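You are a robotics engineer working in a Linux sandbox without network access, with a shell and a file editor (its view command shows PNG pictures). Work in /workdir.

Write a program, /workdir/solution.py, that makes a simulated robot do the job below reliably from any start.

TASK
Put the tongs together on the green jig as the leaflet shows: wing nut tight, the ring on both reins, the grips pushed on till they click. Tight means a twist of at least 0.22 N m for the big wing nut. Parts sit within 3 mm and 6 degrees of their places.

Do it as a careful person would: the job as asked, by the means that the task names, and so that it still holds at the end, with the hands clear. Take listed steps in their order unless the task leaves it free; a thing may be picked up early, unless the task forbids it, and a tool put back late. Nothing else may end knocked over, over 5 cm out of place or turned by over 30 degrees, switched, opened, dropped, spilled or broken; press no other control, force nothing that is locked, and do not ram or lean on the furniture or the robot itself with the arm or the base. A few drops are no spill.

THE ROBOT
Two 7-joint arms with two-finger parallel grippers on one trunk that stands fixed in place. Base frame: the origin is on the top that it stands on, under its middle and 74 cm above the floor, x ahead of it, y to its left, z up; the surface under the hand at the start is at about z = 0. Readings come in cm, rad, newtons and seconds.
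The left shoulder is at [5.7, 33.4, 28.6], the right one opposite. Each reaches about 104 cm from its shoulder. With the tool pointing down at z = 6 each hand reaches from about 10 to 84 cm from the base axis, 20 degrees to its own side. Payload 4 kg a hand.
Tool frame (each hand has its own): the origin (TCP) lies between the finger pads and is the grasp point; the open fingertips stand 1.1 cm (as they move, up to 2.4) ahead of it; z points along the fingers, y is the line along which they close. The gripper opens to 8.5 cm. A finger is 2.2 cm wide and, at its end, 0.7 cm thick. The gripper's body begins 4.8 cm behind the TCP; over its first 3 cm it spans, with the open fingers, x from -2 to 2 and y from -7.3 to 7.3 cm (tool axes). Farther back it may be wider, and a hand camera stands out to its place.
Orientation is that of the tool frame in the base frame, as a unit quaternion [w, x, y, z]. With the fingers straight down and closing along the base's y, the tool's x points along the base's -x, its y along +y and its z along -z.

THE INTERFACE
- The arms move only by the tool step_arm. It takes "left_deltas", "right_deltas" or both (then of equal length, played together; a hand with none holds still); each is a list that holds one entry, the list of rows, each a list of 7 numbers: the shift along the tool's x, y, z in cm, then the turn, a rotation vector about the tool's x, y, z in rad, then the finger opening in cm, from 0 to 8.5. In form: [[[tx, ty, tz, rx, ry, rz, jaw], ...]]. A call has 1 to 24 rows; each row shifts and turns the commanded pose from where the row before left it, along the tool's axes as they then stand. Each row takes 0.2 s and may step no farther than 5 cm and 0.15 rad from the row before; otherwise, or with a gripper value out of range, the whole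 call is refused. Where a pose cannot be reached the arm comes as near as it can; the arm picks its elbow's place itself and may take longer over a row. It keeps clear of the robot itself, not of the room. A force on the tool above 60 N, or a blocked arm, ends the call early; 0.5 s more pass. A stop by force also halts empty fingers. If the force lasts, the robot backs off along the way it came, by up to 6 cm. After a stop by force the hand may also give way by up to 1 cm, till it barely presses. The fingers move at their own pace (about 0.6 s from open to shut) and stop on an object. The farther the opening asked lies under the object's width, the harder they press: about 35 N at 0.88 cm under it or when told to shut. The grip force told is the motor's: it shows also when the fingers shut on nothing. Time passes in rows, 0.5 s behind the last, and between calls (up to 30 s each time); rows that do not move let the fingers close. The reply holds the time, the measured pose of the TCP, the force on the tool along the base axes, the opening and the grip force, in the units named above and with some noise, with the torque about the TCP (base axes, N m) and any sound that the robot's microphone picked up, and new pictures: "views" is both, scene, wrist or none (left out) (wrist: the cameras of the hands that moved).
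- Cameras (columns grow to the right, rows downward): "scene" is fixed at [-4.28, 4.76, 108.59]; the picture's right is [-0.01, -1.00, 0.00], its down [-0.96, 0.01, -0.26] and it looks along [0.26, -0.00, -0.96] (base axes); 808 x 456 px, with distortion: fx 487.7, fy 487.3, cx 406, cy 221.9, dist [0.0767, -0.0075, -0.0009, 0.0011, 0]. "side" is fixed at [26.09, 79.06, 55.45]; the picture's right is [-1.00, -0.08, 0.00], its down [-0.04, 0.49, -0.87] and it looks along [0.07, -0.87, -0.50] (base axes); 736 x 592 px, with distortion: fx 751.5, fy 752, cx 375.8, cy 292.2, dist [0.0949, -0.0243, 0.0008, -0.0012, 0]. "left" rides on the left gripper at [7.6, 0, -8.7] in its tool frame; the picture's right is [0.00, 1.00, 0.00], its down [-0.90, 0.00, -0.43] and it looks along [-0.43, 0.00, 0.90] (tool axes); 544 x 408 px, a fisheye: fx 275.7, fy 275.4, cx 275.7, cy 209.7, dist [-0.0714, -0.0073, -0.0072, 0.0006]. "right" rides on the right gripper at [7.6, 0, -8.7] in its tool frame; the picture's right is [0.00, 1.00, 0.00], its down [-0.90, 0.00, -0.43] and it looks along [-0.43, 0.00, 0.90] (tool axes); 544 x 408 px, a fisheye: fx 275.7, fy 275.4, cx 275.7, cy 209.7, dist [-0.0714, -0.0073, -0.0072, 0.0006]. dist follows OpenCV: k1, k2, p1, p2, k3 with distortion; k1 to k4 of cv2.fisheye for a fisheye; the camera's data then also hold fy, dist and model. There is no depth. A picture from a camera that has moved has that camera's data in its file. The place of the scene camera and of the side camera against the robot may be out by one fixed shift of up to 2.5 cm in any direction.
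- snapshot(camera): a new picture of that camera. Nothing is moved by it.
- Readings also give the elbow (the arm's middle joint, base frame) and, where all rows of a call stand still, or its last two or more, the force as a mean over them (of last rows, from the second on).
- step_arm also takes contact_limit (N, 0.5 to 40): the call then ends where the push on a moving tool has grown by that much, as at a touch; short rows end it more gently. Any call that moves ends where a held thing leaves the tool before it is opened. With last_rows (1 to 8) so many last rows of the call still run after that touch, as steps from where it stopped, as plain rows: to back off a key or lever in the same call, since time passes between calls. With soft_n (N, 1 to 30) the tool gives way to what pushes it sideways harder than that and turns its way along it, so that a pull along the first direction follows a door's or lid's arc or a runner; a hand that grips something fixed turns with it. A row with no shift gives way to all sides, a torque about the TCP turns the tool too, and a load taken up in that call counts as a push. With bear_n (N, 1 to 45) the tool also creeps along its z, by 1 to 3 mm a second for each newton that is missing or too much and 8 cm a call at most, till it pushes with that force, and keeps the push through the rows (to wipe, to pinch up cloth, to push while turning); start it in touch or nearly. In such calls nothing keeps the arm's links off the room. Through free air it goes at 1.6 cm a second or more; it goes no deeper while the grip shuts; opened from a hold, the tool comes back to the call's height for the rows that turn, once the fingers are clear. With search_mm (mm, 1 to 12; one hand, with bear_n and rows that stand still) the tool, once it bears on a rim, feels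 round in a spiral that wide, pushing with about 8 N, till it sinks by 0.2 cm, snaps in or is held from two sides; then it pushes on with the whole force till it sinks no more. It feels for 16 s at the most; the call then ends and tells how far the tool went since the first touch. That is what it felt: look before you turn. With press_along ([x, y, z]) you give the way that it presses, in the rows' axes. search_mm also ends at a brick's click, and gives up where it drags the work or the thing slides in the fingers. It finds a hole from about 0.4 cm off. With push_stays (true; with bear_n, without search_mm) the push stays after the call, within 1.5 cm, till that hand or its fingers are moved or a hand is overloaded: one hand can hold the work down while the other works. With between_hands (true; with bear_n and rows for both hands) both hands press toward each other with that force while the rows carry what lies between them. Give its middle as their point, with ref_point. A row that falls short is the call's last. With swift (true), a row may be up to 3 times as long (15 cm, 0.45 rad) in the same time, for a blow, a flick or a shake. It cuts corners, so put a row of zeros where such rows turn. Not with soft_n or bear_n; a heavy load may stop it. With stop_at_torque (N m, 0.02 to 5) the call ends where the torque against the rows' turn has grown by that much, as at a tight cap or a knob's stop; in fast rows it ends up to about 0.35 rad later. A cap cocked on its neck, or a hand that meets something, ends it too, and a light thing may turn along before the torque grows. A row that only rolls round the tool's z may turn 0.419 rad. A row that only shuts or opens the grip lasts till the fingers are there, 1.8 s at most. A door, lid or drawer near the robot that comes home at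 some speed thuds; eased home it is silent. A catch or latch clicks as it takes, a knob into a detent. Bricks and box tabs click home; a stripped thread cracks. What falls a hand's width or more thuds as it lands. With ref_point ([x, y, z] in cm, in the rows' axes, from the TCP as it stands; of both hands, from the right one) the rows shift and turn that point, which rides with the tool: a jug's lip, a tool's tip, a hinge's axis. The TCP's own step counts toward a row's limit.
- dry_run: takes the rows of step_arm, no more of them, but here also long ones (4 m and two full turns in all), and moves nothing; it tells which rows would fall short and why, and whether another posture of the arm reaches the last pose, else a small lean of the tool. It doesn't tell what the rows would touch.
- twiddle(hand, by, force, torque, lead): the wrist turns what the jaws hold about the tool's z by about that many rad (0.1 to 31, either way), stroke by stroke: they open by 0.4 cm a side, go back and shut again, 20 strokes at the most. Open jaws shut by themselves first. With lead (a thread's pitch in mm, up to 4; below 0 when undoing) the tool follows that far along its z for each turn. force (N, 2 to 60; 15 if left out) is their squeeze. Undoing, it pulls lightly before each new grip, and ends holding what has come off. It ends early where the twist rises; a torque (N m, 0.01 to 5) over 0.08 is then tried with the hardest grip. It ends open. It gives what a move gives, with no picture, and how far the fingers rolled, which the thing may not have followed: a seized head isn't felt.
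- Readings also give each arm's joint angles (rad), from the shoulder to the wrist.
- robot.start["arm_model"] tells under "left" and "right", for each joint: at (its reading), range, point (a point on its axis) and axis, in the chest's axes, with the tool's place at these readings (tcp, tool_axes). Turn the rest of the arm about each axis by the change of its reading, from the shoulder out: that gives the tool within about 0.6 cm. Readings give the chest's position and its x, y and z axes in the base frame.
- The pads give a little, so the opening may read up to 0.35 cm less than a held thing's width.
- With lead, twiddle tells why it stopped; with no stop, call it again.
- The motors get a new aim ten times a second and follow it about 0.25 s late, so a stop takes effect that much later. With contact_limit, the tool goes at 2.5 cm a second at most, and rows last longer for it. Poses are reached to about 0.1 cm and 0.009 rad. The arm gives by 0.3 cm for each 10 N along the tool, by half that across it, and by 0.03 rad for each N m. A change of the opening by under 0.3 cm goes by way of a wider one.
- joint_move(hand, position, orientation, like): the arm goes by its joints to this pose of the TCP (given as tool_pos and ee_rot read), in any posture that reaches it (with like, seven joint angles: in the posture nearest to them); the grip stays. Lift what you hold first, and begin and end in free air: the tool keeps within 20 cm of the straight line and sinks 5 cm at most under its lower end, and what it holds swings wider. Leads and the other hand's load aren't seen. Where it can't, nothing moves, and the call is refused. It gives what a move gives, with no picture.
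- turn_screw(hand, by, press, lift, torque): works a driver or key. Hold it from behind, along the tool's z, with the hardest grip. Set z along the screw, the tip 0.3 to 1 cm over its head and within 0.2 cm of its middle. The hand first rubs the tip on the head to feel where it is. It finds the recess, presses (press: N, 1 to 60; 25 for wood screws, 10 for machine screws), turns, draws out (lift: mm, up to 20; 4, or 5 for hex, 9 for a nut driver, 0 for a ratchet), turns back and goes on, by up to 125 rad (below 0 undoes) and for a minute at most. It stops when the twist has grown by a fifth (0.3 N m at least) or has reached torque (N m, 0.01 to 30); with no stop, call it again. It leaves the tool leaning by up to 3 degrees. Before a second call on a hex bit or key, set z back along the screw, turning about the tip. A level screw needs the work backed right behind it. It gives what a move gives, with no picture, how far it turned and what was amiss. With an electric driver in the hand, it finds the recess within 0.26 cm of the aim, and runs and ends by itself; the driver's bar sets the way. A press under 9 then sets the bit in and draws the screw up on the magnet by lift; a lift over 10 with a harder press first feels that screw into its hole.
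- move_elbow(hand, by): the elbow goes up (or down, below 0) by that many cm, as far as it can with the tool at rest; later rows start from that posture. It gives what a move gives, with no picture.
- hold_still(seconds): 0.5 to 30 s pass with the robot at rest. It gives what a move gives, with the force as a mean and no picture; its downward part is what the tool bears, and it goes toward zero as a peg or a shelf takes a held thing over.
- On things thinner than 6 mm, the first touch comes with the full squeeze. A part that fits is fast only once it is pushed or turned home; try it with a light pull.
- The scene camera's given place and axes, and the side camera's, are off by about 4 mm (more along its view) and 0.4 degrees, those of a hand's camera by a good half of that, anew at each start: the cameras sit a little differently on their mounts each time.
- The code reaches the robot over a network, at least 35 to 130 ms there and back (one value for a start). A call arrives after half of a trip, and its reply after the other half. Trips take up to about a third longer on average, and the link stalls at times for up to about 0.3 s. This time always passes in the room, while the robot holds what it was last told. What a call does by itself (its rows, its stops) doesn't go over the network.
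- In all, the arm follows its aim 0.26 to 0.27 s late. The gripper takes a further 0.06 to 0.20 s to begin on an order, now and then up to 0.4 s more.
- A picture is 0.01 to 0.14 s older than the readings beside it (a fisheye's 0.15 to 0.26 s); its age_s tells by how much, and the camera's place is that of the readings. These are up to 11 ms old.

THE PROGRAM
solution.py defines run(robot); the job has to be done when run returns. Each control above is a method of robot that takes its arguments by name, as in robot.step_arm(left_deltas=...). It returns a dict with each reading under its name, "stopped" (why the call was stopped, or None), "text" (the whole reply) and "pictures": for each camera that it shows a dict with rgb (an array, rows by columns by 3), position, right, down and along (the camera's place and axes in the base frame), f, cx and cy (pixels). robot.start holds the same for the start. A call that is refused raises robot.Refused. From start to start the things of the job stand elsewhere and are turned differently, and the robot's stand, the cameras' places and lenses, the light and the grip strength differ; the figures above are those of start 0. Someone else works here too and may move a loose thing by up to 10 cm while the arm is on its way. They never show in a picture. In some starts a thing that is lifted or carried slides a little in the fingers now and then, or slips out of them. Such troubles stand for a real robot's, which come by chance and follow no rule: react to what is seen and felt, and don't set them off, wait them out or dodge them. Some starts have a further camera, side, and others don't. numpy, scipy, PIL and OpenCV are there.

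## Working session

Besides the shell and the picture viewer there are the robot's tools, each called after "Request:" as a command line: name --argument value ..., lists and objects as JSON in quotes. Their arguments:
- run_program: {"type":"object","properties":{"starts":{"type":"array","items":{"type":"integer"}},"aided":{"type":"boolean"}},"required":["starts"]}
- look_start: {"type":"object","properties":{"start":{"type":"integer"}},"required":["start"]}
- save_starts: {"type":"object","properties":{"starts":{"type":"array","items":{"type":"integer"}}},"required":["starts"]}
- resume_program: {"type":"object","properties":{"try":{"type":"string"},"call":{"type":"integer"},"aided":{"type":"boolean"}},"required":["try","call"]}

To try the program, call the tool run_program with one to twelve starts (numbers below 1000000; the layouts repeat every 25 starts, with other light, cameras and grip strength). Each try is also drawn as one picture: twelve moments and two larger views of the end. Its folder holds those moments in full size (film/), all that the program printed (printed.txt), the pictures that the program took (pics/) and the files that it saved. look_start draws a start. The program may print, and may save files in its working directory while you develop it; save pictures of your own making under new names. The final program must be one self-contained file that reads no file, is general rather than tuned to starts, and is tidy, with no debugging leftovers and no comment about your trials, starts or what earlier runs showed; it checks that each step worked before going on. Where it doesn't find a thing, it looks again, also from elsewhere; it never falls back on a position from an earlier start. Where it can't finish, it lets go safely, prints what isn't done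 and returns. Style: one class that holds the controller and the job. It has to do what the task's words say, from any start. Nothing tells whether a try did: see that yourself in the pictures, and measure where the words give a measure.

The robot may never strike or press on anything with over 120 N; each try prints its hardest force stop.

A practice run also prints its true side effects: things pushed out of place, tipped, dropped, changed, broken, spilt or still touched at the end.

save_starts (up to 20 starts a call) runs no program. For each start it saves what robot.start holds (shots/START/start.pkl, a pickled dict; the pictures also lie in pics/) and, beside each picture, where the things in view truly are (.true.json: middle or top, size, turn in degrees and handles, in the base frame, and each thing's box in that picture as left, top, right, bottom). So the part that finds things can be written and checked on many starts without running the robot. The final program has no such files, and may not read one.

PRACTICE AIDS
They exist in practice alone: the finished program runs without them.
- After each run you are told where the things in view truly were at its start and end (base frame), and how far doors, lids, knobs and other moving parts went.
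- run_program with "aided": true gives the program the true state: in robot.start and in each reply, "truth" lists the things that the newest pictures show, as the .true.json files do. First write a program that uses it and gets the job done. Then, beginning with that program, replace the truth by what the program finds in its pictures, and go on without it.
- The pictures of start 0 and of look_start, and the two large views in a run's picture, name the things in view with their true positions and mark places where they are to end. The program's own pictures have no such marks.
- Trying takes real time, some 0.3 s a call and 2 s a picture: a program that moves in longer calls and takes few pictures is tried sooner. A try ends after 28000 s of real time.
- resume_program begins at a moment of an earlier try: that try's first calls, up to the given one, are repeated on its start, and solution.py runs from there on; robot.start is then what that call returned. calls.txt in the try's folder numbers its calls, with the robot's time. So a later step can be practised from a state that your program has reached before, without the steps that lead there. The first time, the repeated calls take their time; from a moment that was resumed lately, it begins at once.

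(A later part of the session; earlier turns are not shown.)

```bash
cd /workdir; sed -n 1130,1454p solution.py
```

```text
    def can_wind(self, arm, tool):
        """Whether the hand stands upright and has half a turn to go from this pose."""
        joints = self.posture(arm, tool).joints
        way = np.sign(self.linkage(arm, joints)[2][6] @ tool[:3, 2])
        return tool[2, 2] < -0.997 and arm.limits[6, 0] + 0.3 < joints[6] + way * PI < arm.limits[6, 1] - 0.3

    def foreseen(self, name):
        """The places of all things as they will be when it is this part's turn."""
        earlier = list(PARTS)[:list(PARTS).index(name)]
        return {**self.places, **{other: self.seats(other)[0] for other in earlier if other not in self.mounted}}

    def plan_detour(self, name, places, last=False):
        """A way to set a part down where it is easier to take: upright, leaning so as to tip upright, or as it lies."""
        thing, frame, future = SHAPES[name], places[name], self.foreseen(name)
        things = self.obstacles(places, (name,)) + [(SHAPES[other], self.seats(other)[0], 0) for other in PARTS]
        spots = [spot for spot in product(range(22, 71, 6), range(-45, 46, 6))
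                 if (np.abs(spot) < self.worktop[1] - (22, 10)).all()
                 and all(norm(spot - arm.shoulder[:2]) > 28 for arm in self.arms.values())]
        spots.sort(key=lambda spot: norm(spot - frame[:2, 3]) + norm(spot - places["jig"][:2, 3]))
        leaning = [pose(turn=(lean, 0, 0)) for lean in (0.5, -0.5) if name == "wing nut"]
        unchanged = [] if last else [pose(turn=turn_of(frame))]
        for attitudes, cramped in (([np.eye(4)], False), (leaning, False), (unchanged, True)):
            goals = (on_table(thing, level((*spot, 0), yaw) @ attitude)
                     for spot, yaw, attitude in product(spots, np.arange(8) * PI / 4, attitudes))
            goals = list(islice((goal for goal in goals if clearance(thing, goal, things) > 2.9), 160))

            @lru_cache(None)
            def is_useful(index):
                there = laid_down(thing, goals[index], PARTS[name].topples)
                return self.plan(name, {**future, name: there}, enough=20) or (
                    cramped and there[2, 2] < 0.9 and self.plan_detour(name, {**places, name: there}, last=True))

            if goals and (plan := self.plan(name, places, goals, cramped, 20 if last else 1.0, is_useful)):
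                return plan
        return None

    # ------------------------------------------------------------------------------------------ handling

    def approach(self, arm, frame):
        if self.move(arm, frame, pace=0.5, contact_limit=6):
            raise RuntimeError(f"something is in the way of the {arm.side} hand")

    def reach_for(self, arm, load):
        """Bring the open fingers round a part, after a last look at it."""
        name, tool = load.name, load.out @ self.places[load.name] @ load.grasp
        self.travel(arm, self.overhead(tool))
        arm.jaw = load.opening
        top = -lowest(SHAPES[name], FLIP @ self.places[name])
        hover = max(top + 1.2 - lowest(hand_shape(load.opening), tool), 2)
        self.approach(arm, raised(tool, hover))
        view, sight = self.look(arm), tool[:3, 0] * (1, 1, 0)
        found = max((self.fit([view], name, pose(shift * sight) @ self.places[name]) for shift in (0, -0.2, 0.2)),
                    key=quality)
        if found.seen > 0.25 and not self.has_entered(name, self.places[name]):
            if found.quality < PLAUSIBLE - 0.04 or apart(found.pose, self.places[name])[0] > 0.7:
                raise RuntimeError(f"the {name} is no longer where it was")
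            self.places[name] = found.pose
        tool = self.places[name] @ load.grasp
        self.move(arm, raised(load.out @ tool, hover))
        if load.out[:3, 3].any():
            self.approach(arm, load.out @ tool)
            arm.way_out = arm.aim
        if self.move(arm, tool, pace=0.35, contact_limit=5):
            if apart(arm.aim, tool)[0] > 0.3:
                raise RuntimeError(f"the fingers meet something beside the {name}")
        elif load.pinch:
            self.move(arm, raised(tool, -0.9), pace=0.08, contact_limit=2.5)

    def pick(self, plan):
        """Grip a part as planned, and lift it unless it is already on the way into its seat."""
        arm, load, name = plan.arm, plan.load, plan.load.name
        self.tried.append((arm.side, load.grasp))
        self.reach_for(arm, load)
        self.set_jaw(arm, max(load.width - 1.2, 0))
        self.strayed.add(name)
        width = float(self.sense(arm, "gripper_width"))
        if width < 0.15 if load.rough else abs(width - load.width) > 0.3:
            self.set_jaw(arm, load.opening)
            raise RuntimeError(f"the fingers do not hold the {name} as planned")
        frame = self.places.pop(name)
        load.grasp = load.grasp @ pose((inv(frame @ load.grasp) @ self.tool(arm))[:3, 3] * (1, 0, 1))
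        load.source, arm.load = load.out @ frame, load
        if not self.has_entered(name, frame):
            if arm.way_out is None:
                self.move(arm, raised(arm.aim, 1.5), pace=0.5)
            self.rise(arm)
            self.check_hold(arm)

    def check_hold(self, arm):
        """Look how the load sits between the fingers, where it may have slid down or, less likely, turned."""
        view, name = self.look(arm), arm.load.name
        tool, frame = self.tool(arm), self.held(arm)
        pads = level(moved(tool, 1.7 * UP), np.arctan2(-tool[0, 1], tool[1, 1]))
        best = self.fit([view], name, frame, FIXED)
        for turn, slide in product((None, 0, -0.15, 0.15), (0, 0.4, 0.8, 1.2, 1.6)):
            start = pads @ pose(turn=(0, turn or 0, 0)) @ pose(-slide * UP) @ inv(pads) @ frame
            if (best.quality < CERTAIN and not arm.load.rough
                    and gap_between(self.hand(arm), tool, SHAPES[name], start, 1) < 0.12):
                found = self.fit([view], name, start, SLID if turn is None else SWUNG, pads, slack=0.3)
                distance, angle = apart(pads, found.pose @ inv(frame) @ pads)
                found.quality -= 0.05 + 0.06 * distance + 0.7 * angle
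                best = max(best, found, key=quality)
        arm.load.grasp = inv(best.pose) @ tool

    def present(self, arm, frame):
        """Carry the load to a pose, and correct for how it sits in the hand by then."""
        if apart(self.held(arm), frame)[0] > 1.5:
            self.travel(arm, self.overhead(frame @ arm.load.grasp, arm.load))
            self.approach(arm, frame @ arm.load.grasp)
        self.check_hold(arm)

    def let_go(self, arm, opening=None):
        load, self.places[arm.load.name], arm.load = arm.load, self.held(arm), None
        self.set_jaw(arm, opening or round(load.width + 0.7, 1))

    def set_down(self, arm, frame):
        self.present(arm, raised(frame, 1.5))
        self.move(arm, raised(frame, 1.5) @ arm.load.grasp)
        self.move(arm, raised(frame, -0.5) @ arm.load.grasp, pace=0.2, contact_limit=3)
        self.let_go(arm, arm.load.opening)
        self.rise(arm)

    def insert(self, arm, seat):
        """Bring the load from its entry into its seat, trying round about where it meets an edge."""
        name, part = arm.load.name, PARTS[arm.load.name]
        entry, sideways = self.entry(name, seat), self.places["jig"][:3, 1]
        back = (entry - seat)[:3, 3] / norm(part.entry)

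        def is_in():
            fingers = lowest(SHAPES[name], self.held(arm)) - lowest(self.hand(arm), self.tool(arm))
            return (self.held(arm) - seat)[:3, 3] @ back - np.clip(fingers, 0, part.drop) < part.short

        for across, up in NUDGES:
            nudge = across * sideways + up * np.cross(back, sideways)
            if not self.has_entered(name, self.held(arm)):
                self.present(arm, entry)
                if name == "wing nut" and (seat @ arm.load.grasp)[2, 2] > -np.cos(4 * DEGREE):
                    raise RuntimeError("the wing nut sits askew in the fingers")
                self.move(arm, pose(nudge) @ entry @ arm.load.grasp)
            goal = pose(nudge - (name != "ring") * part.short * back) @ seat @ arm.load.grasp
            self.move(arm, goal, pace=0.2, contact_limit=part.force)
            for _ in range(2):
                if part.feel and not is_in():
                    self.step(arm, np.zeros((2, 6)), bear_n=part.force + 1, search_mm=4,
                              press_along=(-back @ arm.aim[:3, :3]).tolist())
            if is_in() and ("grip" not in name or self.has_clicked(arm, back)):
                return
            if self.move(arm, pose(back * ((entry - self.held(arm))[:3, 3] @ back)) @ arm.aim, pace=0.3,
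                         contact_limit=2 * part.force):
                break
        raise RuntimeError(f"the {name} does not go into its place")

    def has_clicked(self, arm, back):
        """Whether the held grip was heard to click, or else withstands a light pull."""
        if self.reading.get("heard"):
            return True
        start, push = arm.aim, max(self.sense(arm, "force") @ back, 0)
        fast = self.move(arm, pose(0.8 * back) @ start, pace=0.1, contact_limit=push + 4)
        return fast and apart(arm.aim, start)[0] < 0.5

    def settle(self, arm, seat):
        """Bring the load exactly to its seat, where nothing stops it."""
        for _ in range(5):
            if norm((self.held(arm) - seat)[:2, 3]) > 0.07:
                self.move(arm, pose((seat - self.held(arm))[:3, 3] / 2) @ seat @ arm.load.grasp, contact_limit=8)

    def wind(self, arm):
        """Run the held nut down the bolt by half turns, till it takes the wanted torque."""
        load = arm.load
        start = level(moved(self.places["jig"], (NUT_DOWN + 0.4 + fingertip(load.width)) * UP),
                      np.arctan2(-arm.aim[0, 1], arm.aim[1, 1])) @ FLIP
        self.roll(arm, PI, bear_n=3, stop_at_torque=0.3)
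        for _ in range(2 * NUT_STROKES):
            self.let_go(arm, 6.0)
            self.roll(arm, -self.turned(arm, start))
            self.move(arm, start)
            arm.load = load
            self.set_jaw(arm, 0.0)
            self.strokes += 1
            if self.roll(arm, PI, stop_at_torque=0.2):
                for angle in [*np.arange(self.turned(arm, start) + 0.1, PI, 0.1), PI]:
                    self.move(arm, start @ pose(turn=angle * UP))
                    if (twist := self.sense(arm, "ft_torque")[2]) > NUT_TORQUE:
                        if self.strokes < NUT_STROKES:
                            raise RuntimeError("the wing nut jams before it is down")
                        print(f"The wing nut is tight at {twist:.2f} N m.")
                        return
        raise RuntimeError("the wing nut does not get tight")

    @staticmethod
    def turned(arm, start):
        return (turn_of(inv(start) @ arm.aim)[2] + 1) % (2 * PI) - 1

    # ------------------------------------------------------------------------------------------ the steps

    def take_bearings(self):
        """See where the wall is: the jig stands square on the table, with its y axis toward the wall."""
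        self.find("jig", [self.snapshot(), *map(self.look, self.arms.values())])
        along, across = self.places["jig"][:2, 0].round()
        self.facing = np.arctan2(across, along)
        self.fence([along] if along else [])

    def survey(self):
        """Find the jig, set all cameras true on it, and find everything else."""
        scene = self.overview()
        for name in ("leaflet", "jig"):
            self.find(name, [scene])
        rough = self.places["jig"]
        for arm in self.arms.values():
            self.calibrate(arm)
        self.mountings["scene"] = inv(scene.given) @ pose((self.places["jig"] - rough)[:3, 3]) @ scene.given
        views = [self.overview(), *map(self.look, self.arms.values())]
        self.fit(views[:1], "jig", self.places["jig"], FIXED, mounting=SCENE_MOUNT)
        for name in ("leaflet", "lower half", "upper half", "first grip", "second grip", "brass washer",
                     "steel washer", "ring", "bolt", "wing nut"):
            self.find(name, views)

    def set_aside(self, name):
        plan = self.plan_detour(name, self.places)
        if plan is None:
            raise RuntimeError(f"there is no way to take the {name}")
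        self.pick(plan)
        self.set_down(plan.arm, plan.goal)

    def keep_at_hand(self, name):
        """Move a part away early if the tongs are going to cover it."""
        if name in self.strayed or self.plan(name, self.foreseen(name), enough=20) is None:
            self.inspect(name)
            if self.plan(name, self.foreseen(name), enough=20) is None:
                self.set_aside(name)

    def mount(self, name):
        """Put a part in its place on the jig and see that it sits there."""
        needs_force = name == "wing nut" or "grip" in name
        near = apart(self.places[name], self.seats(name)[0])[0] < 7
        if not (name in self.strayed and near and not needs_force and self.is_seated(name, [])):
            for _ in range(3):
                self.inspect(name)
                if plan := self.plan(name, self.places):
                    break
                self.set_aside(name)
            else:
                raise RuntimeError(f"there is no way to bring the {name} to its place")
            self.pick(plan)
            self.insert(plan.arm, plan.goal)
            if name == "wing nut":
                self.wind(plan.arm)
            elif name == "ring":
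                self.settle(plan.arm, plan.goal)
            self.let_go(plan.arm, 3.0 if name == "wing nut" else None)
            self.rise(plan.arm)
            plan.arm.jaw = 8.5
            if name != "wing nut" and not self.is_seated(name, [self.look(plan.arm)]):
                raise RuntimeError(f"the {name} does not sit in its place")
        if name == "ring":
            self.adjust_ring()
        self.mounted.add(name)
        self.tried = []

    def adjust_ring(self):
        """Nothing stops the ring on the reins: measure from two sides where it hangs, and shift it to its place."""
        seat, limit = self.places["ring"], 0.17 if "first grip" in self.mounted else 0.11
        for _ in range(4):
            view = self.look_at("ring", [])
            found = self.fit([view, self.look_at("ring", [view])], "ring", seat, IN_SEAT)
            offset = (inv(seat) @ found.pose)[:3, 3]
            self.places["ring"] = seat @ pose(offset)
            if found.quality > PLAUSIBLE and abs(offset[0]) < limit:
                return
            if found.quality <= PLAUSIBLE or not (plan := self.plan("ring", self.places, [seat])):
                break
            self.pick(plan)
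            self.settle(plan.arm, plan.goal)
            self.let_go(plan.arm)
        raise RuntimeError("the ring does not get to its place")

    def recover(self):
        """Put back what a hand still holds, and get both hands clear of the work."""
        for arm in self.arms.values():
            if arm.load and self.has_entered(arm.load.name, self.held(arm)):
                self.let_go(arm)
            elif arm.load:
                self.set_down(arm, arm.load.source)
            self.rise(arm)

    def attempt(self, step, *arguments, tries=10):
        for remaining in reversed(range(tries)):
            try:
                self.recover()
                return step(*arguments)
            except (RuntimeError, self.robot.Refused) as setback:
                if not remaining:
                    raise
                print(f"Trying again: {setback}.")

    def withdraw(self, arm):
        """Put down whatever the hand may still hold, right where it is, and take the hand away."""
        try:
            if arm.load:
                drop = lowest(SHAPES[arm.load.name], self.held(arm))
                self.move(arm, raised(arm.aim, -drop), pace=0.3, contact_limit=3)
                self.let_go(arm)
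            self.park(arm)
        except (RuntimeError, self.robot.Refused) as setback:
            print(f"The {arm.side} hand stays where it is: {setback}.")

    def run(self):
        try:
            for step in (self.take_bearings, self.survey):
                self.attempt(step, tries=3)
            for name in ("wing nut", "ring", "first grip", "second grip"):
                self.attempt(self.keep_at_hand, name)
            for name in (*PARTS, "ring"):
                self.mounted.discard(name)
                self.attempt(self.mount, name)
            print("The tongs are put together.")
        except (RuntimeError, self.robot.Refused) as setback:
            missing = ", ".join(name for name in PARTS if name not in self.mounted)
            print(f"Giving up: {setback}. Not in place: {missing}.")
        for arm in sorted(self.arms.values(), key=lambda arm: arm.load is None):
            self.withdraw(arm)


def run(robot):
    TongsJob(robot).run()
```

Request:
run_program --starts '[224]' --aided false

```text
start 224: the program ran to its end; ended at 786 s after 309 calls; force stops 0; side effects: none; picture: runs/062_start224/film.png
truly, at the start (base frame, cm): pivot bolt middle [31.2, 20.9, 2.2], turned 158.0 degrees; grooved tong half middle [20.1, -4.5, 2.6], turned -161.0 degrees; brass washer middle [36.6, 33.9, 2.3], turned -62.0 degrees; grooved tong half middle [25.2, -6.8, 2.6], turned 81.0 degrees; steel washer middle [39.4, 28.6, 2.3], turned -62.0 degrees; rein ring middle [49.8, 2.8, 1.0], turned -160.0 degrees; big wing nut middle [26.3, -36.8, 1.1], turned 172.0 degrees; wooden grip middle [32.5, -31.0, 1.1], turned -101.0 degrees; wooden grip middle [40.3, -33.2, 1.1], turned -116.0 degrees; leaflet middle [67.7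, -6.1, 13.3], turned -92.0 degrees; tong rest middle [23.3, -4.1, 1.1], turned -114.0 degrees; peg board middle [38.0, 31.2, 1.4], turned -62.0 degrees
truly, at the end (base frame, cm): pivot bolt middle [39.5, 4.0, 5.5], turned 176.0 degrees; grooved tong half middle [38.9, -4.2, 5.1], turned -45.0 degrees; brass washer middle [39.6, 4.0, 5.0], turned -46.0 degrees; grooved tong half middle [40.1, -4.2, 5.1], turned 136.0 degrees; steel washer middle [39.6, 4.0, 6.2], turned -62.0 degrees; rein ring middle [39.5, -13.0, 4.9], turned -90.0 degrees; big wing nut middle [39.5, 4.0, 7.4], turned -124.0 degrees; wooden grip middle [41.8, -20.1, 5.1], turned -170.0 degrees; wooden grip middle [37.1, -20.1, 5.1], turned -85.0 degrees; peg board middle [38.0, 31.2, 1.4], turned -62.0 degrees
The wing nut is tight at 0.53 N m.
The tongs are put together.
```

View /workdir/runs/062_start224/film.png

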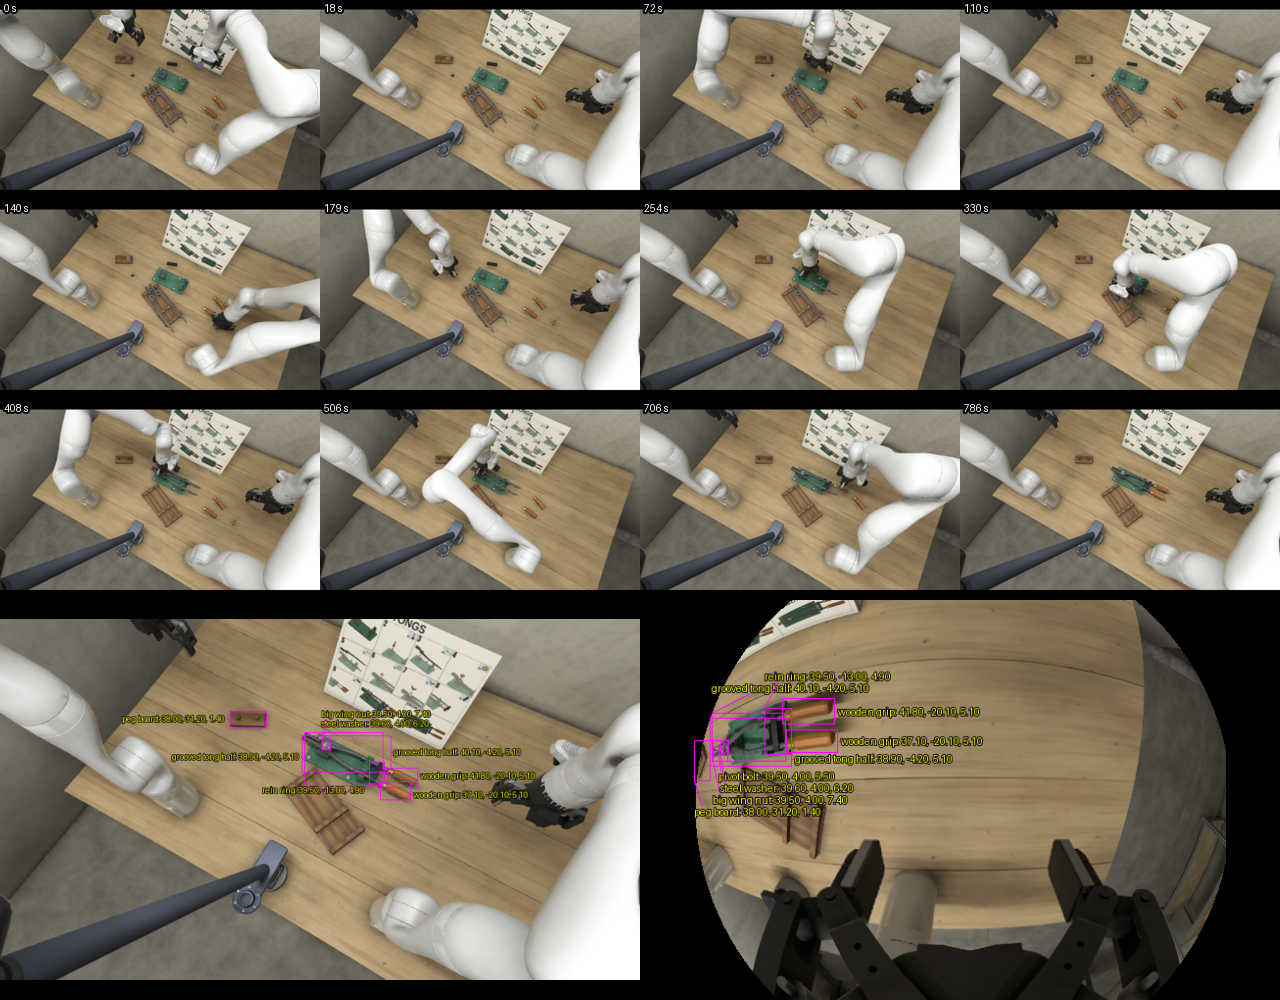

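```bash
cd /workdir; md5sum solution.py runs/062_start224/solution.py runs/060_start200/solution.py
```

```text
5aa0957b222406146fe8cb948dcbbc8d  solution.py
5aa0957b222406146fe8cb948dcbbc8d  runs/062_start224/solution.py
5aa0957b222406146fe8cb948dcbbc8d  runs/060_start200/solution.py
```

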